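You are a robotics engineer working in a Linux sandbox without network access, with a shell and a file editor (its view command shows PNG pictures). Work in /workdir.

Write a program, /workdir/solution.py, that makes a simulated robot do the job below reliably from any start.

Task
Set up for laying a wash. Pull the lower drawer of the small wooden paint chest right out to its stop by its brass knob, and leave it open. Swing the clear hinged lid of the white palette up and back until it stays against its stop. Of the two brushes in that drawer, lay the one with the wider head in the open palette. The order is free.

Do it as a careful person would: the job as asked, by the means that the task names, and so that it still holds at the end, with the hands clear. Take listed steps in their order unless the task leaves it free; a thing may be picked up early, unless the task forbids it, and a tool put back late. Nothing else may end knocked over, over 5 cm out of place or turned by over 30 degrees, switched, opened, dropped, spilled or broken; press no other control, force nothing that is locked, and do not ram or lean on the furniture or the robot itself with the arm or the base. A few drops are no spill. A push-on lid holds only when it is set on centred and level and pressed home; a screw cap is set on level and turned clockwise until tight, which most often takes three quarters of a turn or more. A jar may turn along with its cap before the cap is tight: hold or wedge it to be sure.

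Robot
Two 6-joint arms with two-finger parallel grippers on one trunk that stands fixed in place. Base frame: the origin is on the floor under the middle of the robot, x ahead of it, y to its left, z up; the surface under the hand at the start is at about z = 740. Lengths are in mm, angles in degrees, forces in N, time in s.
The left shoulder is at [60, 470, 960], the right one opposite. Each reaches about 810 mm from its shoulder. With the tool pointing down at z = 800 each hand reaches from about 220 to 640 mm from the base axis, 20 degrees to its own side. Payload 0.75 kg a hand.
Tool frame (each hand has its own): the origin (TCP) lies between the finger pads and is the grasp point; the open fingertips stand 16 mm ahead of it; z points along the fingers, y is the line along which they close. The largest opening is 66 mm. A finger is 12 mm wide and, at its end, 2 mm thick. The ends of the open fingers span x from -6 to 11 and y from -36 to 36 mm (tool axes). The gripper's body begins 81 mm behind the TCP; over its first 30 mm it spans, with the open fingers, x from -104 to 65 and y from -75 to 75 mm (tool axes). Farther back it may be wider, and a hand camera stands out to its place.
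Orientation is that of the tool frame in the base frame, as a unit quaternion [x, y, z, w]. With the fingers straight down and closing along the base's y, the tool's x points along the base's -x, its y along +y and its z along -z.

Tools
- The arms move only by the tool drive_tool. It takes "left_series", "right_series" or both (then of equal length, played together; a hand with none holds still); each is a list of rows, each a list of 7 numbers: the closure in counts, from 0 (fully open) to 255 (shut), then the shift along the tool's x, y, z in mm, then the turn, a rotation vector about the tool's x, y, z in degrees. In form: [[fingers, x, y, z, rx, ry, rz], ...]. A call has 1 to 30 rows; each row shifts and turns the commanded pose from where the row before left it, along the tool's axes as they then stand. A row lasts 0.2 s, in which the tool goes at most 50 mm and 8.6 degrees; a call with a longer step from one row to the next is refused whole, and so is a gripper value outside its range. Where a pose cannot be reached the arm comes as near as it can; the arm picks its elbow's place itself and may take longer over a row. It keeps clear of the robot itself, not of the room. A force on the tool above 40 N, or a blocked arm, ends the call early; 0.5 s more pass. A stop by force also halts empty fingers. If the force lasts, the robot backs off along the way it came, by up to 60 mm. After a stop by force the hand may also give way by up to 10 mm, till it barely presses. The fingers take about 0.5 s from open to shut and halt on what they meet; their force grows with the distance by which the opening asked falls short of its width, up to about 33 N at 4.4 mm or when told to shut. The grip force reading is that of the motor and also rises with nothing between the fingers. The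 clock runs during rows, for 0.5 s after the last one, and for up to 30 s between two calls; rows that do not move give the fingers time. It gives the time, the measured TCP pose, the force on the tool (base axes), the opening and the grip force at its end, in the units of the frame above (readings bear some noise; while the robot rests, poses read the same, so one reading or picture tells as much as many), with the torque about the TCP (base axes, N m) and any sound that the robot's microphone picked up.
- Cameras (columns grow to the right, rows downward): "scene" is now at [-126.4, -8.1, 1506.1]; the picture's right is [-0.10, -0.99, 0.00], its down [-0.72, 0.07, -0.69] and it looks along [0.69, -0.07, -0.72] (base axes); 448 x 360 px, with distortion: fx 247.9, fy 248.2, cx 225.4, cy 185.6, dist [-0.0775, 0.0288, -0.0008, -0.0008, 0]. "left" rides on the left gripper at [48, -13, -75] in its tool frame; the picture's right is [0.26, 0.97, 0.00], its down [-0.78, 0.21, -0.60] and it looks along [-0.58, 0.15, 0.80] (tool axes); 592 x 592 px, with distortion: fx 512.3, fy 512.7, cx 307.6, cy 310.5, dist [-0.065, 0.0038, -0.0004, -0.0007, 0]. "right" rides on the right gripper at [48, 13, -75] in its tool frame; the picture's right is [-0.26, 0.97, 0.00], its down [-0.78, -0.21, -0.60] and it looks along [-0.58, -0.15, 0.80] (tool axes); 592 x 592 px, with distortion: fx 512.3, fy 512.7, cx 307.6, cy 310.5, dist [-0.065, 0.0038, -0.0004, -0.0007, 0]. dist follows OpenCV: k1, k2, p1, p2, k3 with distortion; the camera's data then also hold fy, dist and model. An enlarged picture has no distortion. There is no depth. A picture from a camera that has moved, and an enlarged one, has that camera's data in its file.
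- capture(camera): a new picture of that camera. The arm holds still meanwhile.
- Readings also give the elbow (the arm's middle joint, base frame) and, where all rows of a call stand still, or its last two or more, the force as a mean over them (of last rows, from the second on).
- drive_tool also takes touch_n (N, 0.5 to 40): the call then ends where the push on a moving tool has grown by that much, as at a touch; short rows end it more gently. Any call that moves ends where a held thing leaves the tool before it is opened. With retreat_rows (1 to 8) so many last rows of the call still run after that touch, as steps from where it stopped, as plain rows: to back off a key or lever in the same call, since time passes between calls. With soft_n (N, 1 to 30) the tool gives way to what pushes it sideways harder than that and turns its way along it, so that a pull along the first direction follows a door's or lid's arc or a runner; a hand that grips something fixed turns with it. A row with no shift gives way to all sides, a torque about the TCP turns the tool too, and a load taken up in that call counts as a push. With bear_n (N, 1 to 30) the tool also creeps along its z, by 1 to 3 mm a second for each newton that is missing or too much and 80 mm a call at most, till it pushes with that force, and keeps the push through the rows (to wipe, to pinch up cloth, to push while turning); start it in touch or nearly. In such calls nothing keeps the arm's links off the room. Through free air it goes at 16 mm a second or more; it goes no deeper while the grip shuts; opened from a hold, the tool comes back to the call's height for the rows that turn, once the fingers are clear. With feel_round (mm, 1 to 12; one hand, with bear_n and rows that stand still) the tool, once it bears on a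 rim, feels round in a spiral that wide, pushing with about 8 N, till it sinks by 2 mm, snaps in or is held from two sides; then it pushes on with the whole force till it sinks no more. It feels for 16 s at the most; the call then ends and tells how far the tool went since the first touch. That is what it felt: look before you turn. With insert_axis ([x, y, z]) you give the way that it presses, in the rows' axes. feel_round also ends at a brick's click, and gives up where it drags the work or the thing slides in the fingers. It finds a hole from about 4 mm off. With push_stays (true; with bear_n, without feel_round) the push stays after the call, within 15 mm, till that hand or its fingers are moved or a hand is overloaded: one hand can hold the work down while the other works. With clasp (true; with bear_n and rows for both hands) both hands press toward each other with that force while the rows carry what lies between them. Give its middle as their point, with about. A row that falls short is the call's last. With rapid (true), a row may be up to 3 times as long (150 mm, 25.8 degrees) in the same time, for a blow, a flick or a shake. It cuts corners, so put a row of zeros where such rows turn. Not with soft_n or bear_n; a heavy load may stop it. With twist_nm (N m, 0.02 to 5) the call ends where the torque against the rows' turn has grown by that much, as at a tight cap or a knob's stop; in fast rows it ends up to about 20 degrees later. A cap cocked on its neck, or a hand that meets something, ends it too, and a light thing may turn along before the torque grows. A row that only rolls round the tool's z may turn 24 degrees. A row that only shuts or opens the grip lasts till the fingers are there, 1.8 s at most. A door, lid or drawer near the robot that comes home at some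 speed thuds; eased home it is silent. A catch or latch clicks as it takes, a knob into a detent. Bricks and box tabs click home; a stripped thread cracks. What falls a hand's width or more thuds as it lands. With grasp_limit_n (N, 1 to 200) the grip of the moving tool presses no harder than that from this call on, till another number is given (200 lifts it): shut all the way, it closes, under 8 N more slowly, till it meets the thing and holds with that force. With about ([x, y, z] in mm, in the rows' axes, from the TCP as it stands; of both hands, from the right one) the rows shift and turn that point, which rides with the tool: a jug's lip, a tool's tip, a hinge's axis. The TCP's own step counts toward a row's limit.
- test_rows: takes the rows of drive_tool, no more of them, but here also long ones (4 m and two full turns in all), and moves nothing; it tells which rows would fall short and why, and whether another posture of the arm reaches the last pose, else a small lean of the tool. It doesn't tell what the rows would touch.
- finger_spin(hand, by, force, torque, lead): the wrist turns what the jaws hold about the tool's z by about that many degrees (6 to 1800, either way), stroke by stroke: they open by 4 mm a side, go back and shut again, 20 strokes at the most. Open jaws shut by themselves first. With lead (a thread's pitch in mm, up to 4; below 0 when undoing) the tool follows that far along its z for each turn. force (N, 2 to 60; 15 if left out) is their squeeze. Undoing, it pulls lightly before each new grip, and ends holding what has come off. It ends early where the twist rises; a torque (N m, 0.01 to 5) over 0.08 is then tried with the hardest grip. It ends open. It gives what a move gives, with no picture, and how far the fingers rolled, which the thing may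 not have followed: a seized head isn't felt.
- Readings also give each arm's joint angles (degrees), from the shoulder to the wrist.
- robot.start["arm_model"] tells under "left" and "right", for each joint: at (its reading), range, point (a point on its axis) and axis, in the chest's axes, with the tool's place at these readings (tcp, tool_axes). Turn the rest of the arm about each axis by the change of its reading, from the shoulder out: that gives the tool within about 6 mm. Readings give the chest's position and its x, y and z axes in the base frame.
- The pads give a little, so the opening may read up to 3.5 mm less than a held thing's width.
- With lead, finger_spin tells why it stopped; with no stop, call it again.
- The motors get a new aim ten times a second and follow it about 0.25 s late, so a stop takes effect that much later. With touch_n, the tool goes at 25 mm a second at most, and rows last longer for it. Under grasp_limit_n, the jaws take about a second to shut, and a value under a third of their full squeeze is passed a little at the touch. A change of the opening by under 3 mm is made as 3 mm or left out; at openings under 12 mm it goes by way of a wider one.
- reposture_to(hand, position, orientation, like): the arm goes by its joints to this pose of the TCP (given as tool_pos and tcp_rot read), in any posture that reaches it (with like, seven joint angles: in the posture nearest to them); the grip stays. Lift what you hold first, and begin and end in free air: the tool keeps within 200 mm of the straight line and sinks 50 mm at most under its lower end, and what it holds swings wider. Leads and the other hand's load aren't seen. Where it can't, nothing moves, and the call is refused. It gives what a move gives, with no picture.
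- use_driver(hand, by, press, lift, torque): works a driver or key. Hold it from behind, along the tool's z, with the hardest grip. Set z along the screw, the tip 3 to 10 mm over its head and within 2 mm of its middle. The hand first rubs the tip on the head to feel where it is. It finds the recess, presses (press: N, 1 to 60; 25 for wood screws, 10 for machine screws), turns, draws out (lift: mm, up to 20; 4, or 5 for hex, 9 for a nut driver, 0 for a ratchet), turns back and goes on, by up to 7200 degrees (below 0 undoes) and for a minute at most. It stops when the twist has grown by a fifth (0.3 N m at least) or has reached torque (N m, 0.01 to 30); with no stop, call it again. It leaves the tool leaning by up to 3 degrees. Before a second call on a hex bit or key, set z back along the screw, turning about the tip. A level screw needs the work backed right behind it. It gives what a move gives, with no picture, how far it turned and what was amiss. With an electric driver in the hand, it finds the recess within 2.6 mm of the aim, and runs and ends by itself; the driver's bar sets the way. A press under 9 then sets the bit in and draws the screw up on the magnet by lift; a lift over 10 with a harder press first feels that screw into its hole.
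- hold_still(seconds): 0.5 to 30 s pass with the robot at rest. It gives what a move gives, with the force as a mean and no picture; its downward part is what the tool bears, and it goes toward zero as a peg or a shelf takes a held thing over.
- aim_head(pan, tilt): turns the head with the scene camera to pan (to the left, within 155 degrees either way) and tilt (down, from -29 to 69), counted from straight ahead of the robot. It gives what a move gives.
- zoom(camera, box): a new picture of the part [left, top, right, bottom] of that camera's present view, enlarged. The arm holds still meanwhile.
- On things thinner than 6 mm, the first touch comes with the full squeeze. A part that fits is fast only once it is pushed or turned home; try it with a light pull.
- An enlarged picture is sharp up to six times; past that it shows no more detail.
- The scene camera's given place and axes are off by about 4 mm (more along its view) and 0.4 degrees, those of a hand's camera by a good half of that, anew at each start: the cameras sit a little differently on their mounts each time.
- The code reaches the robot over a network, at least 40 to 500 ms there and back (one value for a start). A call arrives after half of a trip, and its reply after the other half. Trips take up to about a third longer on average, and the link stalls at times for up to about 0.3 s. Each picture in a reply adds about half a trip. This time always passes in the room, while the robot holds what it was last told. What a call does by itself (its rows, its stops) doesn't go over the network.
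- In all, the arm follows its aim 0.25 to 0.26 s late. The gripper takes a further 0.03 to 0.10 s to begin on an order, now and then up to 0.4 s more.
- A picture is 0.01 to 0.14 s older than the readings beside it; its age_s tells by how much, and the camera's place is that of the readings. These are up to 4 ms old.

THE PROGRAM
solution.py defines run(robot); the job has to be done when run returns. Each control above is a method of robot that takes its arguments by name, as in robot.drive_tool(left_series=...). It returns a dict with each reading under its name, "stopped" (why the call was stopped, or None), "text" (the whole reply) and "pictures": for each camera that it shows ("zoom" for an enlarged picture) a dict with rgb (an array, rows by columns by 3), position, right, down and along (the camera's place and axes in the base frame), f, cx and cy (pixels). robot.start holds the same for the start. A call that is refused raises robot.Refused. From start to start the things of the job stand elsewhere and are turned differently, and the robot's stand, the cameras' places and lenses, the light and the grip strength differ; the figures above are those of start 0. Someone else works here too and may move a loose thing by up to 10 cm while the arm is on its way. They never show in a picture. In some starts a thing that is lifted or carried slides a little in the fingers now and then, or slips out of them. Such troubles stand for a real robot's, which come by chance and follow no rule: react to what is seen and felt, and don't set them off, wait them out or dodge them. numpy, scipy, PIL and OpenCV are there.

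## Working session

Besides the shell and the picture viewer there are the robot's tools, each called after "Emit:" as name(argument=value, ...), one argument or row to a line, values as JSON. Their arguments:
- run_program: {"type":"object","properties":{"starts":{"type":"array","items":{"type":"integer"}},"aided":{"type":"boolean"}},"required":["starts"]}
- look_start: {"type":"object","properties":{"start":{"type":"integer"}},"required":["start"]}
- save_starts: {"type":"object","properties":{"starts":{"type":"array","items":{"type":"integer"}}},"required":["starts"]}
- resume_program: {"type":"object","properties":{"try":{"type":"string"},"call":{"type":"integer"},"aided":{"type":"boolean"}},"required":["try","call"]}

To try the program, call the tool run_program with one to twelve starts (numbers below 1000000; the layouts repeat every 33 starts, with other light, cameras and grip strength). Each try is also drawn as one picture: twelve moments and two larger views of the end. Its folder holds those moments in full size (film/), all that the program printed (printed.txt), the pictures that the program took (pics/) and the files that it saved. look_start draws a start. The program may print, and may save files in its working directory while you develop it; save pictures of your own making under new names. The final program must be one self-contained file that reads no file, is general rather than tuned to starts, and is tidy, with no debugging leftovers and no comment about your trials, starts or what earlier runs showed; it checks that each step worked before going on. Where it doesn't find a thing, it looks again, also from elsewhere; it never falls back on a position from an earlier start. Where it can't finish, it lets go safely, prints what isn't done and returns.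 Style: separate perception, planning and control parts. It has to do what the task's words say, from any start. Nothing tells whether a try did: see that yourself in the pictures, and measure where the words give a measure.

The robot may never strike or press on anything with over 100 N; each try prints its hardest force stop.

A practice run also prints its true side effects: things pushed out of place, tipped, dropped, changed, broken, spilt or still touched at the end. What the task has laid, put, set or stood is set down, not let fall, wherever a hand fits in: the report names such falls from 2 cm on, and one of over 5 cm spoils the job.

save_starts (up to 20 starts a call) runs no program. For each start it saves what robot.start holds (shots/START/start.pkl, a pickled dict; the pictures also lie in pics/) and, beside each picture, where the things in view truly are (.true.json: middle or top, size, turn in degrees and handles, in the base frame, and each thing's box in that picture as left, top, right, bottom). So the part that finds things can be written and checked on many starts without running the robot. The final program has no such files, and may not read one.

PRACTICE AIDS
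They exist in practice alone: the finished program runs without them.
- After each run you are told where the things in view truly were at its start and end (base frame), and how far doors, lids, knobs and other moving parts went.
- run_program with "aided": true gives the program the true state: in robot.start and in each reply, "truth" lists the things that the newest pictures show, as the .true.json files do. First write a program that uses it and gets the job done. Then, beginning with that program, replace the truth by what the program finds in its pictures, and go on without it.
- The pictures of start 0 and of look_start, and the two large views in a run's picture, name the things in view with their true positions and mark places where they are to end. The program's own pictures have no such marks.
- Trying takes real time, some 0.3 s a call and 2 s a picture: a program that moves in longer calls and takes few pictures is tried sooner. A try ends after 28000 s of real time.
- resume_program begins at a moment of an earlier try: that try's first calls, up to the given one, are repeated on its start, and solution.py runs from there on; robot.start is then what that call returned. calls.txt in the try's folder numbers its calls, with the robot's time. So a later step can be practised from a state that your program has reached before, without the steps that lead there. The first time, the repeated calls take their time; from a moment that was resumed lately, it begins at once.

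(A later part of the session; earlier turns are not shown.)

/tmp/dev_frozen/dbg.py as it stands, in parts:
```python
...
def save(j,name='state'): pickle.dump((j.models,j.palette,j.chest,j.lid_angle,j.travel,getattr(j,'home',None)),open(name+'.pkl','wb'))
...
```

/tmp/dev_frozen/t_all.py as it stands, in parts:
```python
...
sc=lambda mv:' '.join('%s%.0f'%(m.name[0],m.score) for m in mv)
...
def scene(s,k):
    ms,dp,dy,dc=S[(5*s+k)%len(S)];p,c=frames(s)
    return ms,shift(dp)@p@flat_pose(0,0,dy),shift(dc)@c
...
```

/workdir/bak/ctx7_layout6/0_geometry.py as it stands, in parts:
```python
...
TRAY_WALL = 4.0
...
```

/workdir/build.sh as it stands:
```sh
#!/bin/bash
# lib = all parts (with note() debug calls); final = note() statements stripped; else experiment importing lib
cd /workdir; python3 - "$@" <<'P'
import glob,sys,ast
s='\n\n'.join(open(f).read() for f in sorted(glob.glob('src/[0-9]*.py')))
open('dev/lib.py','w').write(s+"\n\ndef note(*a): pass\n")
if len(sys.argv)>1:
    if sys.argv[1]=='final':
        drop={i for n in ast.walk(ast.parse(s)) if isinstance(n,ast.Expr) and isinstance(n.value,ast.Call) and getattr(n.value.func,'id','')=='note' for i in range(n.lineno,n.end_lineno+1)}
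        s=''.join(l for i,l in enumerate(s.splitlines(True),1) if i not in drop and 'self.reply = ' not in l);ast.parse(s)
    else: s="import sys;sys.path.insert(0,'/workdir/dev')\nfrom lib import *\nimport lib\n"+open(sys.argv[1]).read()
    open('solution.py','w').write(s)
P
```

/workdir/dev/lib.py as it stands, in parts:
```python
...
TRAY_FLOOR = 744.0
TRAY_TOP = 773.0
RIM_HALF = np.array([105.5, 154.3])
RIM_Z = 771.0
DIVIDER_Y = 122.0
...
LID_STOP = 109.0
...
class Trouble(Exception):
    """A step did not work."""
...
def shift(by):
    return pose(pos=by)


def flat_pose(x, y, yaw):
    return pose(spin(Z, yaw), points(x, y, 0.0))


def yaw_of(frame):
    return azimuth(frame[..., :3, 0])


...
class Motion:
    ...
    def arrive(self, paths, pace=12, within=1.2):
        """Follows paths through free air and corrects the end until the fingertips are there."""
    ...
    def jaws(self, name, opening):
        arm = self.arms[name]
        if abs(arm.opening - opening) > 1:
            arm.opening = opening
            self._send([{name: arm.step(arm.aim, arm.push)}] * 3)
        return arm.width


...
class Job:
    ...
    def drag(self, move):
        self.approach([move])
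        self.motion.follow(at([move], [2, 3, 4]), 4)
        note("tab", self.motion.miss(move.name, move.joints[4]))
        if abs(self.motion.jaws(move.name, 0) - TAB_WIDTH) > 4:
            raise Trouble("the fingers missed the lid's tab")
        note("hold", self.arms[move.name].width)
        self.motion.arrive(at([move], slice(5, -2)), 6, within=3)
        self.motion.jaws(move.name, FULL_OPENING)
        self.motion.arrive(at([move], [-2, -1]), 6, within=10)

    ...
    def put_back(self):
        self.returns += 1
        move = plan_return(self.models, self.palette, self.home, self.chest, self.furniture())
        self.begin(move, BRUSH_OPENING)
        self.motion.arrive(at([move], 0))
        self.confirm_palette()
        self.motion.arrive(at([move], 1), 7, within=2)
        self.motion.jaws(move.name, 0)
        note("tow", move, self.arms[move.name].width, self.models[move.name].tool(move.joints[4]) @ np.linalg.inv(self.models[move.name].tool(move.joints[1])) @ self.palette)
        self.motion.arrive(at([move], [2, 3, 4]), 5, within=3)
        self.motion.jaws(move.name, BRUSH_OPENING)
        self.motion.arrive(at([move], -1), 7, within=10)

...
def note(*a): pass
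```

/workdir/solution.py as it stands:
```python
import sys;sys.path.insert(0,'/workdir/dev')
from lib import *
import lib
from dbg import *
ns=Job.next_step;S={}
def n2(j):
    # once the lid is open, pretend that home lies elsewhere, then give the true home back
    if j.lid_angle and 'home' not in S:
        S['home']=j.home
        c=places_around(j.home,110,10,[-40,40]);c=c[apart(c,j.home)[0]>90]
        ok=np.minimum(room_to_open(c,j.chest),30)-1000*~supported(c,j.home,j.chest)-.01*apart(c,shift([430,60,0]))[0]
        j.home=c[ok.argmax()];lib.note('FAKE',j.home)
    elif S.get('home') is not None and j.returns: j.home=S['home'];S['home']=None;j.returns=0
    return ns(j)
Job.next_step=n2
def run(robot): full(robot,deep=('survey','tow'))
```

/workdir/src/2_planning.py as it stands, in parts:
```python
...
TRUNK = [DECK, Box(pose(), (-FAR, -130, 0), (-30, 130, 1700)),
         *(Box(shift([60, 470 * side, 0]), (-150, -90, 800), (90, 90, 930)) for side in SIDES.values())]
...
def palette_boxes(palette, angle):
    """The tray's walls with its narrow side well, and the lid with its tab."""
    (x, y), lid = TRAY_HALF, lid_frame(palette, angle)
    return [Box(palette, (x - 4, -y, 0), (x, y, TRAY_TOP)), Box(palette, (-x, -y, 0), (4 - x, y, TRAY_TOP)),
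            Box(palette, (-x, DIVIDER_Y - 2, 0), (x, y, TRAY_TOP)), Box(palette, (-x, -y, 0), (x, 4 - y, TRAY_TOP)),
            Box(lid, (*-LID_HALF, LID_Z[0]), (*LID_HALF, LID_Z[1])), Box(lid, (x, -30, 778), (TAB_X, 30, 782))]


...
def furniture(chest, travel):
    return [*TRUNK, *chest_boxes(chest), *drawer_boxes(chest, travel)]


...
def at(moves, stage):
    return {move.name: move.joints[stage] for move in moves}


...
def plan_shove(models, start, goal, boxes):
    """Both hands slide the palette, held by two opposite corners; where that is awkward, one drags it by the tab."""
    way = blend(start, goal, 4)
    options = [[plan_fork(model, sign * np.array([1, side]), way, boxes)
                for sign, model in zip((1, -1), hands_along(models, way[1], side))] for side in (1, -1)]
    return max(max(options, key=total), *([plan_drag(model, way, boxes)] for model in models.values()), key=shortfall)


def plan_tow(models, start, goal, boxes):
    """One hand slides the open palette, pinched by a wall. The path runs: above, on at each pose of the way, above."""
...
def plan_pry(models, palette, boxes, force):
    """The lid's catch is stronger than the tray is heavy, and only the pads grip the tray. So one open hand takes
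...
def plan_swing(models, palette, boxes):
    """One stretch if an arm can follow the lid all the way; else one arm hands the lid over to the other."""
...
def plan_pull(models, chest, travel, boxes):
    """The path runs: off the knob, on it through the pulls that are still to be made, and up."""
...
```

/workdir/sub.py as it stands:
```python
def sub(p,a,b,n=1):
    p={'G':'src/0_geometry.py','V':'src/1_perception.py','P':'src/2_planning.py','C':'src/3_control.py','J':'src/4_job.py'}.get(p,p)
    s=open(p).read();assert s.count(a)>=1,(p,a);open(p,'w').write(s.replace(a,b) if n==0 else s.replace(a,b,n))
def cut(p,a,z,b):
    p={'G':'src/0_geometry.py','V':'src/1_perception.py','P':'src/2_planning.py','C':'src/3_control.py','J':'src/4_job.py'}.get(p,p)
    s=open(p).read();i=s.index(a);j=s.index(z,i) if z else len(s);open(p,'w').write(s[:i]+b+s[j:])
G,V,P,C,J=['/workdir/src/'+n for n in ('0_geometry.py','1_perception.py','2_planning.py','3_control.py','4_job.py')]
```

Emit:
run_program(
  starts=[182,166,165,174,172,184],
  aided=true,
)

```text
start 182: the program ran to its end; ended at 1048 s after 363 calls; force stops 0; side effects: none; picture: runs/083_start182/film.png
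truly, at the start (base frame, mm): lower paint drawer middle [785.0, -340.0, 769.0], slid to 0.0 (shut 0.0, open 155.0); palette lid middle [380.0, 41.0, 784.0], turned to -0.0 degrees (shut 0.0, open 109.0); palette middle [380.0, 44.0, 756.0], turned -93.0 degrees
truly, at the end (base frame, mm): lower paint drawer middle [626.0, -355.0, 769.0], slid to 154.7 (shut 0.0, open 155.0); palette lid middle [467.0, 226.0, 853.0], turned to 109.0 degrees (shut 0.0, open 109.0); wide wash brush middle [379.0, 74.0, 750.0], turned -51.0 degrees; palette middle [402.0, 58.0, 756.0], turned -111.0 degrees
truly, parts that move: lower paint drawer slides from 0 (shut) to 155 (open) mm: 0 at the start, 0 to 155 on the way, 154.7 at the end; palette lid turns from 0 (shut) to 109 (open) degrees: -0 at the start, -0 to 109 on the way, 109 at the end; upper paint drawer slides from 0 (shut) to 155 (open) mm: 0 at the start, 0 to 0 on the way, 0 at the end
Done.

start 166: the program ran to its end; ended at 1034 s after 342 calls; force stops 0; side effects: none; picture: runs/083_start166/film.png
truly, at the start (base frame, mm): lower paint drawer middle [735.0, -290.0, 769.0], slid to 0.0 (shut 0.0, open 155.0); palette lid middle [421.0, 101.0, 784.0], turned to -0.0 degrees (shut 0.0, open 109.0); palette middle [419.0, 103.0, 756.0], turned -55.0 degrees
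truly, at the end (base frame, mm): lower paint drawer middle [578.0, -304.0, 769.0], slid to 154.4 (shut 0.0, open 155.0); palette lid middle [293.0, 234.0, 853.0], turned to 109.0 degrees (shut 0.0, open 109.0); wide wash brush middle [420.0, 110.0, 752.0], turned -99.0 degrees; palette middle [435.0, 123.0, 756.0], turned -38.0 degrees
truly, parts that move: lower paint drawer slides from 0 (shut) to 155 (open) mm: 0 at the start, 0 to 155 on the way, 154.4 at the end; palette lid turns from 0 (shut) to 109 (open) degrees: -0 at the start, -0 to 109 on the way, 109 at the end; upper paint drawer slides from 0 (shut) to 155 (open) mm: 0 at the start, 0 to 0 on the way, 0 at the end
Done.

start 165: the program ran to its end; ended at 983 s after 338 calls; force stops 0; side effects: none; picture: runs/083_start165/film.png
truly, at the start (base frame, mm): lower paint drawer middle [834.0, -291.0, 769.0], slid to 0.0 (shut 0.0, open 155.0); palette lid middle [444.0, -77.0, 784.0], turned to -0.0 degrees (shut 0.0, open 109.0); palette middle [447.0, -77.0, 756.0], turned 175.0 degrees
truly, at the end (base frame, mm): lower paint drawer middle [677.0, -304.0, 769.0], slid to 154.9 (shut 0.0, open 155.0); palette lid middle [569.0, -131.0, 853.0], turned to 109.0 degrees (shut 0.0, open 109.0); wide wash brush middle [410.0, -43.0, 750.0], turned -115.0 degrees; palette middle [405.0, -56.0, 756.0], turned 156.0 degrees
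truly, parts that move: lower paint drawer slides from 0 (shut) to 155 (open) mm: 0 at the start, 0 to 155 on the way, 154.9 at the end; palette lid turns from 0 (shut) to 109 (open) degrees: -0 at the start, -0 to 109 on the way, 109 at the end; upper paint drawer slides from 0 (shut) to 155 (open) mm: 0 at the start, 0 to 0 on the way, 0 at the end
Done.

start 174: the program ran to its end; ended at 889 s after 335 calls; force stops 0; side effects: none; picture: runs/083_start174/film.png
truly, at the start (base frame, mm): lower paint drawer middle [734.0, -241.0, 769.0], slid to 0.0 (shut 0.0, open 155.0); palette lid middle [404.0, 32.0, 784.0], turned to -0.0 degrees (shut 0.0, open 109.0); palette middle [405.0, 29.0, 756.0], turned 107.0 degrees
truly, at the end (base frame, mm): lower paint drawer middle [579.0, -256.0, 769.0], slid to 152.8 (shut 0.0, open 155.0); palette lid middle [485.0, -82.0, 853.0], turned to 109.0 degrees (shut 0.0, open 109.0); wide wash brush middle [395.0, 82.0, 754.0], turned -101.0 degrees; palette middle [382.0, 66.0, 756.0], turned 125.0 degrees
truly, parts that move: lower paint drawer slides from 0 (shut) to 155 (open) mm: 0 at the start, 0 to 155 on the way, 152.8 at the end; palette lid turns from 0 (shut) to 109 (open) degrees: -0 at the start, -0 to 109 on the way, 109 at the end; upper paint drawer slides from 0 (shut) to 155 (open) mm: 0 at the start, 0 to 0 on the way, 0 at the end
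Trouble: a hand is held up on its way
Done.

start 172: the program ran to its end; ended at 1347 s after 422 calls; force stops 0; side effects: none; picture: runs/083_start172/film.png
truly, at the start (base frame, mm): lower paint drawer middle [784.0, -191.0, 769.0], slid to 0.0 (shut 0.0, open 155.0); palette lid middle [405.0, 184.0, 784.0], turned to -0.0 degrees (shut 0.0, open 109.0); palette middle [405.0, 181.0, 756.0], turned 90.0 degrees
truly, at the end (base frame, mm): lower paint drawer middle [626.0, -206.0, 769.0], slid to 154.2 (shut 0.0, open 155.0); palette lid middle [383.0, 27.0, 853.0], turned to 109.0 degrees (shut 0.0, open 109.0); wide wash brush middle [448.0, 191.0, 752.0], turned 152.0 degrees; palette middle [430.0, 201.0, 756.0], turned 75.0 degrees
truly, parts that move: lower paint drawer slides from 0 (shut) to 155 (open) mm: 0 at the start, 0 to 155 on the way, 154.2 at the end; palette lid turns from 0 (shut) to 109 (open) degrees: -0 at the start, -0 to 109 on the way, 109 at the end; upper paint drawer slides from 0 (shut) to 155 (open) mm: 0 at the start, 0 to 0 on the way, 0 at the end
Trouble: the palette does not lie as it did
Done.

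start 184: the program ran to its end; ended at 837 s after 351 calls; force stops 0; side effects: none; picture: runs/083_start184/film.png
truly, at the start (base frame, mm): lower paint drawer middle [784.0, -291.0, 769.0], slid to 0.0 (shut 0.0, open 155.0); palette lid middle [461.0, 19.0, 784.0], turned to -0.0 degrees (shut 0.0, open 109.0); palette middle [458.0, 18.0, 756.0], turned 28.0 degrees
truly, at the end (base frame, mm): lower paint drawer middle [627.0, -306.0, 769.0], slid to 155.0 (shut 0.0, open 155.0); palette lid middle [272.0, 12.0, 853.0], turned to 109.0 degrees (shut 0.0, open 109.0); wide wash brush middle [422.0, 47.0, 750.0], turned -79.0 degrees; palette middle [449.0, 48.0, 756.0], turned 12.0 degrees
truly, parts that move: lower paint drawer slides from 0 (shut) to 155 (open) mm: 0 at the start, 0 to 155 on the way, 155 at the end; palette lid turns from 0 (shut) to 109 (open) degrees: -0 at the start, -0 to 109 on the way, 109 at the end; upper paint drawer slides from 0 (shut) to 155 (open) mm: 0 at the start, 0 to 0 on the way, 0 at the end; easel frame turns from 0 (shut) to 7 (open) degrees: 0 at the start, 0 to 0 on the way, 0 at the end
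Trouble: stopped in row 3 (right hand): the held thing left the tool; the commanded pose is now the measured one
Done.
```

```bash
cd /workdir; for s in 182 166 165 174 172 184; do echo "== $s"; sed -n '/^swing/,$p' runs/083_start$s/notes.txt | grep "^survey\|^tow\|FAKE\|TROUBLE\|^miss" | cut -c1-150; done
```

```text
== 182
survey <364 -3 y-100.9> <686 -364 y4.5> 109.0 -2.0 #225 T[356 5 756 y-101.0 t0 lid 109.0 dr 0.0]
FAKE <458 97 y-133.6> 
tow r22 3.6 <442 73 y-111.6> T[355 2 756 y-101.0 t0 lid 109.0 dr 0.0]
survey <440 74 y-110.8> <688 -366 y4.5> 109.0 -1.0 #255 T[431 80 756 y-110.0 t0 lid 109.0 dr 0.0]
tow l24 3.6 <412 53 y-111.6> T[431 80 757 y-110.0 t0 lid 109.0 dr 0.0]
survey <411 52 y-111.5> <688 -366 y4.5> 109.0 -1.0 #284 T[402 58 756 y-111.0 t0 lid 109.0 dr 0.0]
survey <411 52 y-111.5> <684 -366 y4.5> 109.0 160.0 #322 T[402 58 756 y-111.0 t0 lid 109.0 dr 155.0]
survey <411 52 y-111.5> <684 -366 y4.5> 109.0 160.0 #358 T[402 58 756 y-111.0 t0 lid 109.0 dr 154.7]
== 166
survey <428 102 y-57.6> <612 -305 y4.3> 109.0 155.0 #232 T[435 106 756 y-57.0 t0 lid 109.0 dr 155.0]
FAKE <463 179 y-15.7> 
tow l25 3.7 <451 151 y-37.7> T[434 105 757 y-57.0 t0 lid 109.0 dr 155.0]
survey <452 152 y-38.2> <612 -305 y4.3> 109.0 155.0 #258 T[458 156 756 y-38.0 t0 lid 109.0 dr 155.0]
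tow l25 3.7 <437 115 y-37.7> T[459 157 756 y-38.0 t0 lid 109.0 dr 155.0]
survey <433 118 y-38.6> <612 -305 y4.3> 109.0 155.0 #285 T[439 122 756 y-38.0 t0 lid 109.0 dr 155.0]
survey <429 119 y-38.3> <612 -305 y4.3> 109.0 154.0 #337 T[435 123 756 y-38.0 t0 lid 109.0 dr 154.4]
== 165
survey <413 -46 y154.5> <722 -295 y4.3> 109.0 156.0 #218 T[410 -51 756 y155.0 t0 lid 109.0 dr 155.0]
FAKE <450 38 y135.1> 
tow r25 3.6 <430 18 y153.1> T[410 -51 756 y155.0 t0 lid 109.0 dr 155.0]
survey <429 14 y151.5> <722 -295 y4.3> 109.0 155.0 #246 T[426 9 756 y152.0 t0 lid 109.0 dr 155.0]
tow r25 3.6 <414 -48 y153.1> T[426 10 757 y152.0 t0 lid 109.0 dr 155.0]
survey <413 -43 y154.3> <722 -295 y4.3> 109.0 156.0 #269 T[410 -47 756 y155.0 t0 lid 109.0 dr 155.0]
survey <411 -41 y154.3> <722 -295 y4.3> 109.0 155.0 #303 T[408 -46 756 y155.0 t0 lid 109.0 dr 154.9]
tow r25 3.6 <410 -52 y155.1> T[407 -45 756 y155.0 t0 lid 109.0 dr 154.9]
survey <408 -51 y155.4> <722 -295 y4.3> 109.0 155.0 #333 T[405 -56 756 y156.0 t0 lid 109.0 dr 154.9]
== 174
survey <379 69 y123.1> <624 -248 y4.3> 109.0 -1.0 #192 T[379 66 756 y123.0 t0 lid 109.0 dr 0.0]
FAKE <385 132 y146.6> 
tow l24 3.8 <393 104 y124.6> T[380 67 757 y123.0 t0 lid 109.0 dr 0.0]
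survey <395 104 y124.8> <624 -249 y4.3> 109.0 -1.0 #218 T[394 101 756 y125.0 t0 lid 109.0 dr 0.0]
tow l24 3.8 <381 68 y124.6> T[395 102 757 y125.0 t0 lid 109.0 dr 0.0]
survey <382 70 y124.5> <624 -249 y4.3> 109.0 0.00 #245 T[382 67 756 y125.0 t0 lid 109.0 dr 0.0]
survey <382 70 y124.5> <620 -250 y4.3> 109.0 155.0 #286 T[382 67 756 y125.0 t0 lid 109.0 dr 155.0]
miss 28.5 10 
TROUBLE a hand is held up on its way <move_brush set_down arrive> #319 
survey <382 69 y124.7> <620 -250 y4.3> 109.0 153.0 #330 T[382 66 756 y125.0 t0 lid 109.0 dr 152.8]
== 172
survey <402 167 y112.3> <669 -197 y4.7> 109.0 -1.0 #254 T[405 166 756 y112.0 t0 lid 109.0 dr 0.0]
FAKE <483 231 y49.7> 
tow l24 3.7 <459 215 y71.7> T[405 167 757 y112.0 t0 lid 109.0 dr 0.0]
survey <462 212 y74.1> <670 -197 y4.7> 109.0 0.00 #285 T[465 211 756 y74.0 t0 lid 109.0 dr 0.0]
tow l25 3.7 <427 201 y73.7> T[466 212 756 y74.0 t0 lid 109.0 dr 0.0]
survey <428 202 y74.7> <668 -196 y4.7> 109.0 -1.0 #314 T[430 201 756 y75.0 t0 lid 109.0 dr 0.0]
survey <428 202 y74.7> <665 -197 y4.7> 109.0 155.0 #357 T[430 201 756 y75.0 t0 lid 109.0 dr 155.0]
survey <427 202 y74.7> <665 -197 y4.7> 109.0 154.0 #417 T[430 201 756 y75.0 t0 lid 109.0 dr 154.2]
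== 184
survey <458 19 y31.2> <682 -310 y4.8> 109.0 -1.0 #180 T[455 26 756 y31.0 t0 lid 109.0 dr 0.0]
FAKE <431 100 y-11.4> 
tow l24 3.6 <439 72 y10.6> T[454 27 756 y31.0 t0 lid 109.0 dr 0.0]
survey <444 70 y12.8> <682 -310 y4.8> 109.0 0.00 #205 T[441 78 756 y13.0 t0 lid 109.0 dr 0.0]
tow l24 3.6 <453 38 y12.6> T[441 80 756 y13.0 t0 lid 109.0 dr 0.0]
survey <452 41 y11.8> <682 -310 y4.8> 109.0 -1.0 #227 T[449 48 756 y12.0 t0 lid 109.0 dr 0.0]
TROUBLE stopped in row 3 (right hand): the held thing left the tool; the comma <pull draw_to_stop follow _send> #254 
survey <452 41 y11.8> <682 -310 y4.8> 109.0 156.0 #265 T[449 48 756 y12.0 t0 lid 109.0 dr 153.3]
survey <452 41 y11.7> <682 -310 y4.8> 109.0 156.0 #300 T[449 48 756 y12.0 t0 lid 109.0 dr 152.1]
survey <452 41 y11.8> <679 -311 y4.8> 109.0 159.0 #346 T[449 48 756 y12.0 t0 lid 109.0 dr 155.0]
```

```bash
cd /workdir && python3 - <<'P'
from sub import *
cut(J,'''        self.motion.jaws(move.name, 0)
        note("tow"''','''        self.motion.arrive(at([move], [2, 3, 4]), 5''','''        if abs(self.motion.jaws(move.name, 0) - TRAY_WALL) > 2.5:
            raise Trouble("the fingers missed the palette's wall")
        note("tow", move, self.arms[move.name].width)
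''')
sub(G,"TRAY_TOP = 773.0\n","TRAY_TOP = 773.0\nTRAY_WALL = 4.0\n")
P
mkdir -p bak/ctx9c && cp src/*.py bak/ctx9c/; ./build.sh final; cp solution.py bak/solution_ctx9c.py; grep -n "def plan_pull" -A14 bak/ctx7_layout6/2_planning.py; cd dev; cat > t_six2.py <<'P'
from t_all import *
np.set_printoptions(suppress=True,precision=0,linewidth=200)
for k in range(4):
    ms,h,c=scene(6,k);print('home',h[:2,3],yaw_of(h),'chest',c[:2,3],yaw_of(c))
    print(' pull free',sc([plan_pull(ms,c,0,TRUNK)]),'pull, lid open at home',sc([plan_pull(ms,c,0,[*TRUNK,*palette_boxes(shift([15,-20,0])@h,LID_STOP)])]))
    B=furniture(c,0)
    for g in (flat_pose(400,180,107),flat_pose(420,150,114),flat_pose(380,250,107),flat_pose(440,140,119)):
        print(' ',g[:2,3],'shove',sc(plan_shove(ms,h,g,B)),'pry',sc(plan_pry(ms,g,B,20)),'swing',sc(plan_swing(ms,g,B)),'tow',sc([plan_tow(ms,g,shift([15,-20,0])@h,B)]))
P
python3 t_six2.py
```

```text
332:def plan_pull(models, chest, travel, boxes):
333-    """The path runs: off the knob, on it through the pulls that are still to be made, and up."""
334-    heading, dip, lean = grid((0, -10, 10, -20, 20), (28, 36, 44, 52), (0, -20, 20, -35, 35))
335-    travels = np.maximum(PULLS, travel)
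336-    on = pose((spin(X, lean) @ tool_rot(heading, dip))[:, None], points(-travels - 3, 0, KNOB_Z))
337-    tools = chest @ through(on[:, 0] @ shift(-60 * Z), on, shift([-15, 0, 50]) @ on[:, -1])
338-    work = [*ROOM, *chest_boxes(chest), *drawer_boxes(chest, np.r_[travel, travels, DRAWER_TRAVEL])]
339-    cost = abs(heading) * 0.4 + (dip - 28) * 0.25 + abs(lean) * 0.2 - 8
340-    return max((best_path(model, tools, KNOB_OPENING, boxes, work, cost) for model in models.values()), key=score_of)
341-
342-
343-def plan_opening(models, palette, chest):
344-    """Whether the drawer had better be pulled before the lid is swung, and the moves for both."""
345-    options = []
346-    for travel, angle in ((0, LID_STOP), (DRAWER_TRAVEL, 0)):
home [291. 364.] 107.09419004008507 chest [727. 305.] 49.513988458001265
 pull free l-inf pull, lid open at home l-inf
  [400. 180.] shove l-18 pry l-inf r-inf swing l18 tow l24
  [420. 150.] shove l-21 pry l-inf r-inf swing l31 r40 tow l24
  [380. 250.] shove l-18 pry l18 r19 swing l29 tow l24
  [440. 140.] shove l-22 pry l-inf r-inf swing l30 r41 tow l24
home [297. 367.] 106.73721661237838 chest [727. 304.] 49.513988458001265
 pull free l-inf pull, lid open at home l-inf
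  [400. 180.] shove l-12 pry l-inf r-inf swing l19 tow l24
  [420. 150.] shove l-15 pry l-inf r-inf swing l31 r40 tow l24
  [380. 250.] shove l-11 pry l18 r19 swing l29 tow l24
  [440. 140.] shove l-16 pry l-inf r-inf swing l29 r41 tow l24
home [292. 371.] 106.614420195125 chest [726. 305.] 49.513988458001265
 pull free l-inf pull, lid open at home l-inf
  [400. 180.] shove l-17 pry l-inf r-inf swing l17 tow l24
  [420. 150.] shove l-20 pry l-inf r-inf swing l31 r40 tow l24
  [380. 250.] shove l-16 pry l18 r19 swing l29 tow l24
  [440. 140.] shove l-21 pry l-inf r-inf swing l29 r41 tow l24
home [286. 363.] 106.89718735236607 chest [717. 301.] 49.513988458001265
 pull free l-inf pull, lid open at home l-inf
  [400. 180.] shove l-inf r-inf pry l-inf r-inf swing l19 tow l24
  [420. 150.] shove l-inf r-inf pry l-inf r-inf swing l31 r40 tow l24
  [380. 250.] shove l-inf r-inf pry l-inf r-inf swing l29 tow l24
  [440. 140.] shove l-inf r-inf pry l-inf r-inf swing l30 r41 tow l24
```

Emit:
look_start(
  start=171,
)

```text
clock: 0.0
left_tool_pos: [187.2, 469.9, 913.3]
left_tcp_rot: [0.0, 0.996, -0.001, 0.09]
left_contact_force: [-1.3, -0.4, 0.7]
left_torque: [0.01, 0.17, -0.03]
left_gripper_width: 65.9
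left_grasp_force: 0.1
left_joint angles: [-0.1, -51.2, 0.0, 157.6, 0.1, 63.3, -0.1]
left_elbow: [-136.2, 470.0, 1193.9]
right_tool_pos: [187.8, -470.2, 914.4]
right_tcp_rot: [0.0, 0.995, -0.001, 0.096]
right_contact_force: [-0.5, 0.3, -0.2]
right_torque: [-0.02, 0.03, -0.03]
right_gripper_width: 65.9
right_grasp_force: 0.1
right_joint angles: [0.2, -51.8, 0.0, 157.6, -0.1, 63.2, 0.2]
right_elbow: [-139.0, -471.0, 1191.9]
chest position: [-2.1, -4.6, 960.1]
chest axes: [[1.0, 0.0, 0.0023], [0.0, 1.0, 0.0054], [-0.0023, -0.0054, 1.0]]
head pan, tilt: [42.6, 57.9]
pictures: runs/084_start171/pics/000_scene.png, runs/084_start171/pics/000_right.png, runs/084_start171/pics/000_left.png
```

View /workdir/runs/080_start171/film.png

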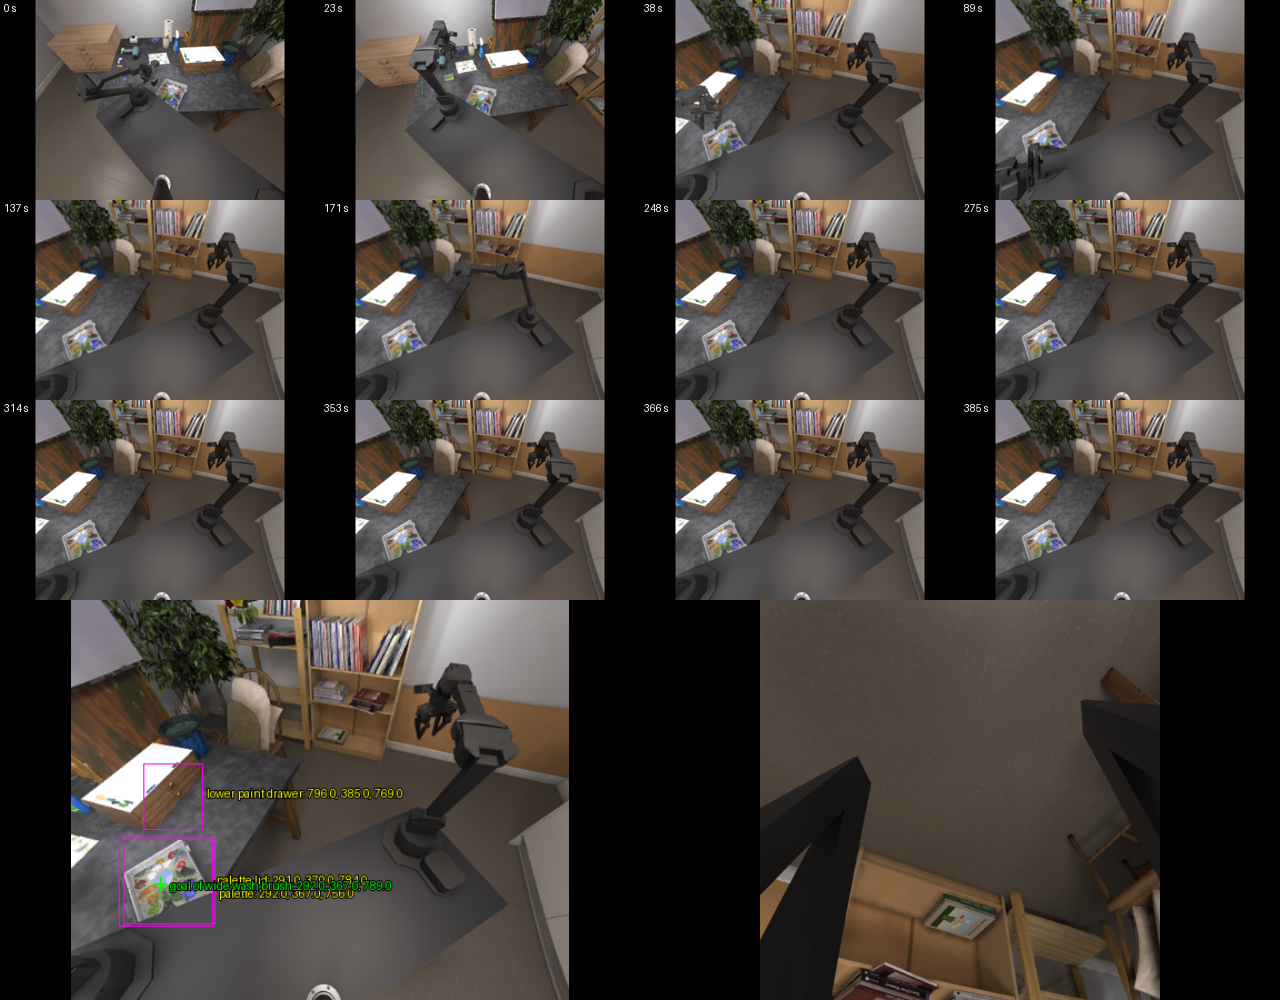

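```bash
cd /workdir && ./build.sh final && awk 'length>120' solution.py; grep -n "note(" solution.py; cmp solution.py bak/solution_ctx9c.py
```

```text
(no output)
```

Emit:
run_program(
  starts=[186,187,188,189,190,191,192,193,194,195,196,197],
)

```text
start 186: the program ran to its end; ended at 817 s after 321 calls; force stops 0; side effects: none; picture: runs/085_start186/film.png
truly, at the start (base frame, mm): lower paint drawer middle [734.0, -241.0, 769.0], slid to 0.0 (shut 0.0, open 155.0); palette lid middle [374.0, -26.0, 784.0], turned to -0.0 degrees (shut 0.0, open 109.0); palette middle [371.0, -26.0, 756.0], turned 12.0 degrees
truly, at the end (base frame, mm): lower paint drawer middle [580.0, -254.0, 769.0], slid to 154.7 (shut 0.0, open 155.0); palette lid middle [185.0, 6.0, 853.0], turned to 109.0 degrees (shut 0.0, open 109.0); wide wash brush middle [359.0, -10.0, 751.0], turned -106.0 degrees; palette middle [365.0, 5.0, 756.0], turned 0.0 degrees
truly, parts that move: lower paint drawer slides from 0 (shut) to 155 (open) mm: 0 at the start, 0 to 155 on the way, 154.7 at the end; palette lid turns from 0 (shut) to 109 (open) degrees: -0 at the start, -0 to 109 on the way, 109 at the end; upper paint drawer slides from 0 (shut) to 155 (open) mm: 0 at the start, 0 to 0 on the way, 0 at the end
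Trouble: stopped in row 6 (right hand): the held thing left the tool; the commanded pose is now the measured one
Done.

start 187: the program ran to its end; ended at 799 s after 262 calls; force stops 0; side effects: none; picture: runs/085_start187/film.png
truly, at the start (base frame, mm): lower paint drawer middle [784.0, -191.0, 769.0], slid to 0.0 (shut 0.0, open 155.0); palette lid middle [394.0, 16.0, 784.0], turned to -0.0 degrees (shut 0.0, open 109.0); palette middle [396.0, 18.0, 756.0], turned -141.0 degrees
truly, at the end (base frame, mm): lower paint drawer middle [628.0, -207.0, 769.0], slid to 152.1 (shut 0.0, open 155.0); palette lid middle [472.0, 205.0, 853.0], turned to 109.0 degrees (shut 0.0, open 109.0); wide wash brush middle [367.0, 61.0, 750.0], turned -61.0 degrees; palette middle [381.0, 49.0, 756.0], turned -120.0 degrees
truly, parts that move: lower paint drawer slides from 0 (shut) to 155 (open) mm: 0 at the start, 0 to 155 on the way, 152.1 at the end; palette lid turns from 0 (shut) to 109 (open) degrees: -0 at the start, -0 to 109 on the way, 109 at the end; upper paint drawer slides from 0 (shut) to 155 (open) mm: 0 at the start, 0 to 0 on the way, 0 at the end; bucket handle turns from -36 (shut) to 100 (open) degrees: -36 at the start, -36 to -36 on the way, -36 at the end
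Done.

start 188: the program ran to its end; ended at 745 s after 277 calls; force stops 0; side effects: none; picture: runs/085_start188/film.png
truly, at the start (base frame, mm): lower paint drawer middle [735.0, -240.0, 769.0], slid to 0.0 (shut 0.0, open 155.0); palette lid middle [417.0, -8.0, 784.0], turned to -0.0 degrees (shut 0.0, open 109.0); palette middle [414.0, -7.0, 756.0], turned -11.0 degrees
truly, at the end (base frame, mm): lower paint drawer middle [580.0, -255.0, 769.0], slid to 153.7 (shut 0.0, open 155.0); palette lid middle [274.0, 145.0, 853.0], turned to 109.0 degrees (shut 0.0, open 109.0); wide wash brush middle [407.0, 29.0, 750.0], turned -111.0 degrees; palette middle [417.0, 35.0, 756.0], turned -38.0 degrees
truly, parts that move: lower paint drawer slides from 0 (shut) to 155 (open) mm: 0 at the start, 0 to 155 on the way, 153.7 at the end; palette lid turns from 0 (shut) to 109 (open) degrees: -0 at the start, -0 to 109 on the way, 109 at the end; upper paint drawer slides from 0 (shut) to 155 (open) mm: 0 at the start, 0 to 0 on the way, 0 at the end; easel frame turns from 0 (shut) to 7 (open) degrees: 0 at the start, 0 to 0 on the way, 0 at the end
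Done.

start 189: the program ran to its end; ended at 912 s after 276 calls; force stops 0; side effects: none; picture: runs/085_start189/film.png
truly, at the start (base frame, mm): lower paint drawer middle [784.0, -241.0, 769.0], slid to 0.0 (shut 0.0, open 155.0); palette lid middle [406.0, 148.0, 784.0], turned to -0.0 degrees (shut 0.0, open 109.0); palette middle [407.0, 151.0, 756.0], turned -106.0 degrees
truly, at the end (base frame, mm): lower paint drawer middle [628.0, -255.0, 769.0], slid to 154.4 (shut 0.0, open 155.0); palette lid middle [487.0, 308.0, 853.0], turned to 109.0 degrees (shut 0.0, open 109.0); wide wash brush middle [384.0, 167.0, 751.0], turned -43.0 degrees; palette middle [400.0, 150.0, 756.0], turned -119.0 degrees
truly, parts that move: lower paint drawer slides from 0 (shut) to 155 (open) mm: 0 at the start, 0 to 155 on the way, 154.4 at the end; palette lid turns from 0 (shut) to 109 (open) degrees: -0 at the start, -0 to 109 on the way, 109 at the end; upper paint drawer slides from 0 (shut) to 155 (open) mm: 0 at the start, 0 to 0 on the way, 0 at the end
Done.

start 190: the program ran to its end; ended at 1055 s after 358 calls; force stops 1, the hardest at 40 N; side effects: none; picture: runs/085_start190/film.png
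truly, at the start (base frame, mm): lower paint drawer middle [784.0, -191.0, 769.0], slid to 0.0 (shut 0.0, open 155.0); palette lid middle [432.0, 18.0, 784.0], turned to -0.0 degrees (shut 0.0, open 109.0); palette middle [429.0, 17.0, 756.0], turned 27.0 degrees
truly, at the end (base frame, mm): lower paint drawer middle [626.0, -206.0, 769.0], slid to 154.9 (shut 0.0, open 155.0); palette lid middle [213.0, -1.0, 853.0], turned to 109.0 degrees (shut 0.0, open 109.0); wide wash brush middle [390.0, 2.0, 752.0], turned -55.0 degrees; palette middle [393.0, 15.0, 756.0], turned 5.0 degrees
truly, parts that move: lower paint drawer slides from 0 (shut) to 155 (open) mm: 0 at the start, 0 to 155 on the way, 154.9 at the end; palette lid turns from 0 (shut) to 109 (open) degrees: -0 at the start, -0 to 109 on the way, 109 at the end; upper paint drawer slides from 0 (shut) to 155 (open) mm: 0 at the start, 0 to 0 on the way, 0 at the end
Trouble: stopped in row 13 (left hand): the force on the tool passed its limit at 40 N (the readings are from after the stop); the commanded pose is now the measured one
Done.

start 191: the program ran to its end; ended at 1091 s after 334 calls; force stops 1, the hardest at 40 N; side effects: none; picture: runs/085_start191/film.png
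truly, at the start (base frame, mm): lower paint drawer middle [784.0, -241.0, 769.0], slid to 0.0 (shut 0.0, open 155.0); palette lid middle [391.0, -38.0, 784.0], turned to -0.0 degrees (shut 0.0, open 109.0); palette middle [391.0, -35.0, 756.0], turned -90.0 degrees
truly, at the end (base frame, mm): lower paint drawer middle [629.0, -255.0, 769.0], slid to 153.4 (shut 0.0, open 155.0); palette lid middle [410.0, 150.0, 853.0], turned to 109.0 degrees (shut 0.0, open 109.0); wide wash brush middle [352.0, -15.0, 752.0], turned -165.0 degrees; palette middle [364.0, -25.0, 756.0], turned -105.0 degrees
truly, parts that move: lower paint drawer slides from 0 (shut) to 155 (open) mm: 0 at the start, 0 to 155 on the way, 153.4 at the end; palette lid turns from 0 (shut) to 109 (open) degrees: -0 at the start, -0 to 109 on the way, 109 at the end; upper paint drawer slides from 0 (shut) to 155 (open) mm: 0 at the start, 0 to 0 on the way, 0 at the end; bucket handle turns from -36 (shut) to 100 (open) degrees: -36 at the start, -36 to -36 on the way, -36 at the end
Trouble: stopped in row 9 (left hand): the force on the tool passed its limit at 40 N (the readings are from after the stop); the commanded pose is now the measured one
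Done.

start 192: the program ran to its end; ended at 707 s after 257 calls; force stops 0; side effects: none; picture: runs/085_start192/film.png
truly, at the start (base frame, mm): lower paint drawer middle [734.0, -241.0, 769.0], slid to 0.0 (shut 0.0, open 155.0); palette lid middle [401.0, 205.0, 784.0], turned to -0.0 degrees (shut 0.0, open 109.0); palette middle [403.0, 207.0, 756.0], turned -142.0 degrees
truly, at the end (base frame, mm): lower paint drawer middle [580.0, -255.0, 769.0], slid to 153.8 (shut 0.0, open 155.0); palette lid middle [543.0, 315.0, 853.0], turned to 109.0 degrees (shut 0.0, open 109.0); wide wash brush middle [396.0, 217.0, 750.0], turned 144.0 degrees; palette middle [400.0, 206.0, 756.0], turned -143.0 degrees
truly, parts that move: lower paint drawer slides from 0 (shut) to 155 (open) mm: 0 at the start, 0 to 155 on the way, 153.8 at the end; palette lid turns from 0 (shut) to 109 (open) degrees: -0 at the start, -0 to 109 on the way, 109 at the end; upper paint drawer slides from 0 (shut) to 155 (open) mm: 0 at the start, 0 to 0 on the way, 0 at the end; easel frame turns from 0 (shut) to 7 (open) degrees: 0 at the start, 0 to 0 on the way, 0 at the end
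Done.

start 193: the program ran to its end; ended at 858 s after 290 calls; force stops 0; side effects: none; picture: runs/085_start193/film.png
truly, at the start (base frame, mm): lower paint drawer middle [784.0, -191.0, 769.0], slid to 0.0 (shut 0.0, open 155.0); palette lid middle [407.0, 170.0, 784.0], turned to -0.0 degrees (shut 0.0, open 109.0); palette middle [410.0, 170.0, 756.0], turned 174.0 degrees
truly, at the end (base frame, mm): lower paint drawer middle [629.0, -207.0, 769.0], slid to 153.2 (shut 0.0, open 155.0); palette lid middle [578.0, 226.0, 853.0], turned to 109.0 degrees (shut 0.0, open 109.0); wide wash brush middle [398.0, 190.0, 752.0], turned 138.0 degrees; palette middle [407.0, 168.0, 756.0], turned -161.0 degrees
truly, parts that move: lower paint drawer slides from 0 (shut) to 155 (open) mm: 0 at the start, 0 to 155 on the way, 153.2 at the end; palette lid turns from 0 (shut) to 109 (open) degrees: -0 at the start, -0 to 109 on the way, 109 at the end; upper paint drawer slides from 0 (shut) to 155 (open) mm: 0 at the start, 0 to 0 on the way, 0 at the end
Done.

start 194: the program ran to its end; ended at 774 s after 262 calls; force stops 0; side effects: none; picture: runs/085_start194/film.png
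truly, at the start (base frame, mm): lower paint drawer middle [784.0, -241.0, 769.0], slid to 0.0 (shut 0.0, open 155.0); palette lid middle [476.0, 153.0, 784.0], turned to -0.0 degrees (shut 0.0, open 109.0); palette middle [475.0, 156.0, 756.0], turned -65.0 degrees
truly, at the end (base frame, mm): lower paint drawer middle [629.0, -254.0, 769.0], slid to 153.5 (shut 0.0, open 155.0); palette lid middle [398.0, 322.0, 853.0], turned to 109.0 degrees (shut 0.0, open 109.0); wide wash brush middle [455.0, 146.0, 750.0], turned 174.0 degrees; palette middle [475.0, 159.0, 756.0], turned -65.0 degrees
truly, parts that move: lower paint drawer slides from 0 (shut) to 155 (open) mm: 0 at the start, 0 to 155 on the way, 153.5 at the end; palette lid turns from 0 (shut) to 109 (open) degrees: -0 at the start, -0 to 109 on the way, 109 at the end; upper paint drawer slides from 0 (shut) to 155 (open) mm: 0 at the start, 0 to 0 on the way, 0 at the end
Done.

start 195: the program ran to its end; ended at 814 s after 270 calls; force stops 0; side effects: none; picture: runs/085_start195/film.png
truly, at the start (base frame, mm): lower paint drawer middle [785.0, -240.0, 769.0], slid to 0.0 (shut 0.0, open 155.0); palette lid middle [411.0, 72.0, 784.0], turned to -0.0 degrees (shut 0.0, open 109.0); palette middle [408.0, 72.0, 756.0], turned 3.0 degrees
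truly, at the end (base frame, mm): lower paint drawer middle [630.0, -255.0, 769.0], slid to 153.5 (shut 0.0, open 155.0); palette lid middle [231.0, 31.0, 853.0], turned to 109.0 degrees (shut 0.0, open 109.0); wide wash brush middle [405.0, 58.0, 750.0], turned -76.0 degrees; palette middle [405.0, 76.0, 756.0], turned 14.0 degrees
truly, parts that move: lower paint drawer slides from 0 (shut) to 155 (open) mm: 0 at the start, 0 to 155 on the way, 153.5 at the end; palette lid turns from 0 (shut) to 109 (open) degrees: -0 at the start, -0 to 109 on the way, 109 at the end; upper paint drawer slides from 0 (shut) to 155 (open) mm: 0 at the start, 0 to 0 on the way, 0 at the end
Done.

start 196: the program ran to its end; ended at 724 s after 254 calls; force stops 0; side effects: none; picture: runs/085_start196/film.png
truly, at the start (base frame, mm): lower paint drawer middle [834.0, -241.0, 769.0], slid to 0.0 (shut 0.0, open 155.0); palette lid middle [556.0, 156.0, 784.0], turned to -0.0 degrees (shut 0.0, open 109.0); palette middle [555.0, 159.0, 756.0], turned -62.0 degrees
truly, at the end (base frame, mm): lower paint drawer middle [679.0, -254.0, 769.0], slid to 153.0 (shut 0.0, open 155.0); palette lid middle [476.0, 321.0, 853.0], turned to 109.0 degrees (shut 0.0, open 109.0); wide wash brush middle [550.0, 151.0, 750.0], turned -6.0 degrees; palette middle [556.0, 160.0, 756.0], turned -63.0 degrees
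truly, parts that move: lower paint drawer slides from 0 (shut) to 155 (open) mm: 0 at the start, 0 to 155 on the way, 153 at the end; palette lid turns from 0 (shut) to 109 (open) degrees: -0 at the start, -0 to 109 on the way, 109 at the end; upper paint drawer slides from 0 (shut) to 155 (open) mm: 0 at the start, 0 to 0 on the way, 0 at the end
Done.

start 197: the program ran to its end; ended at 1041 s after 368 calls; force stops 0; side effects: none; picture: runs/085_start197/film.png
truly, at the start (base frame, mm): lower paint drawer middle [784.0, -191.0, 769.0], slid to 0.0 (shut 0.0, open 155.0); palette lid middle [444.0, 141.0, 784.0], turned to -0.0 degrees (shut 0.0, open 109.0); palette middle [444.0, 138.0, 756.0], turned 83.0 degrees
truly, at the end (base frame, mm): lower paint drawer middle [628.0, -207.0, 769.0], slid to 153.9 (shut 0.0, open 155.0); palette lid middle [470.0, -31.0, 853.0], turned to 109.0 degrees (shut 0.0, open 109.0); wide wash brush middle [450.0, 151.0, 750.0], turned 163.0 degrees; palette middle [436.0, 146.0, 756.0], turned 101.0 degrees
truly, parts that move: lower paint drawer slides from 0 (shut) to 155 (open) mm: 0 at the start, 0 to 155 on the way, 153.9 at the end; palette lid turns from 0 (shut) to 109 (open) degrees: -0 at the start, -0 to 109 on the way, 109 at the end; upper paint drawer slides from 0 (shut) to 155 (open) mm: 0 at the start, 0 to 0 on the way, 0 at the end
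Trouble: stopped in row 4 (right hand): the held thing left the tool; the commanded pose is now the measured one
Trouble: the brush has slid in the fingers
Done.
```

```bash
cd /workdir; cmp solution.py bak/solution_ctx9c.py; python3 - <<'P'
from PIL import Image
W=Image.new('RGB',(1280,400))
for i,s in enumerate((187,197)): W.paste(Image.open('runs/085_start%d/film.png'%s).crop((0,600,640,1000)),(640*i,0))
W.resize((1920,600)).save('/tmp/m.png')
P
```

```text
(no output)
```

View /tmp/m.png

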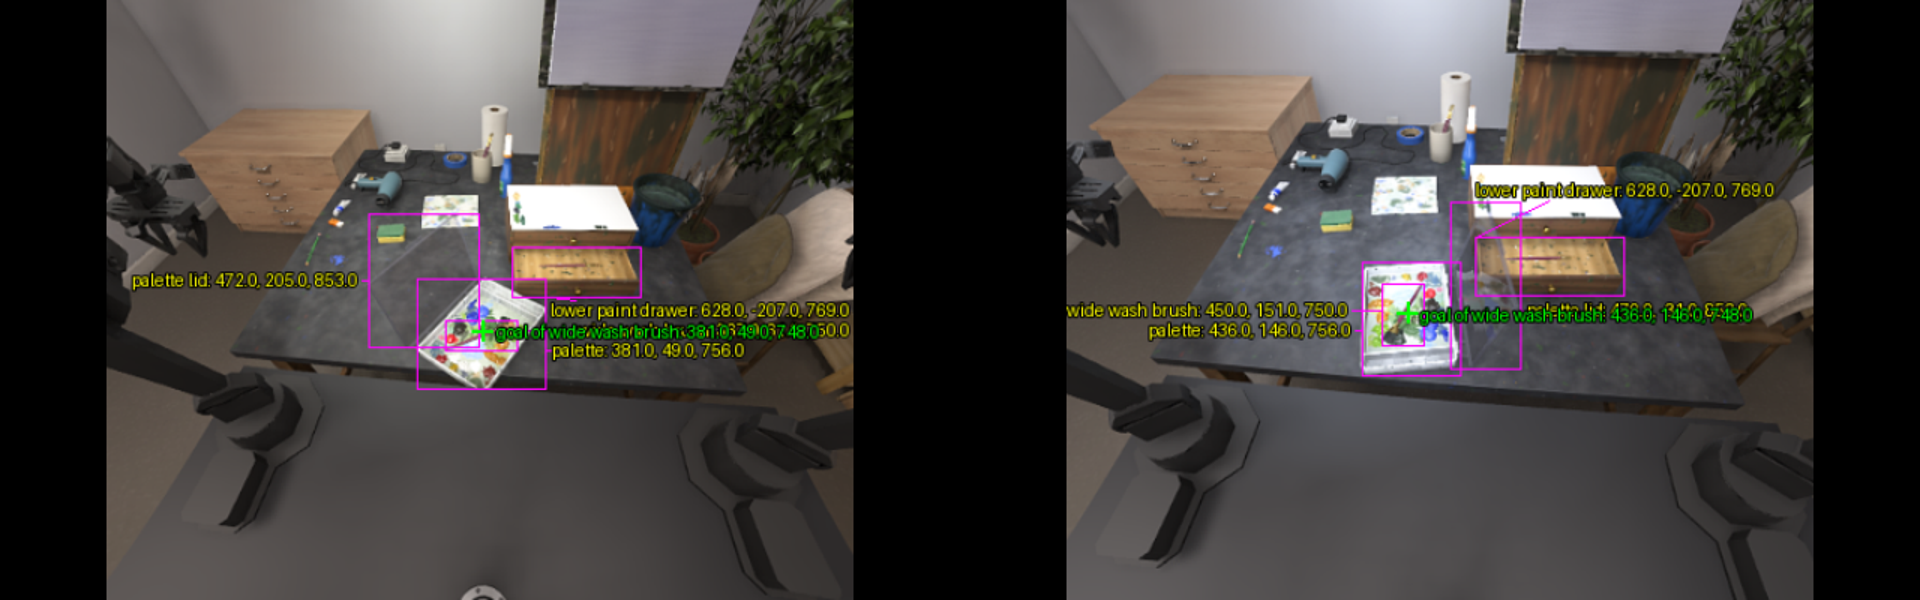

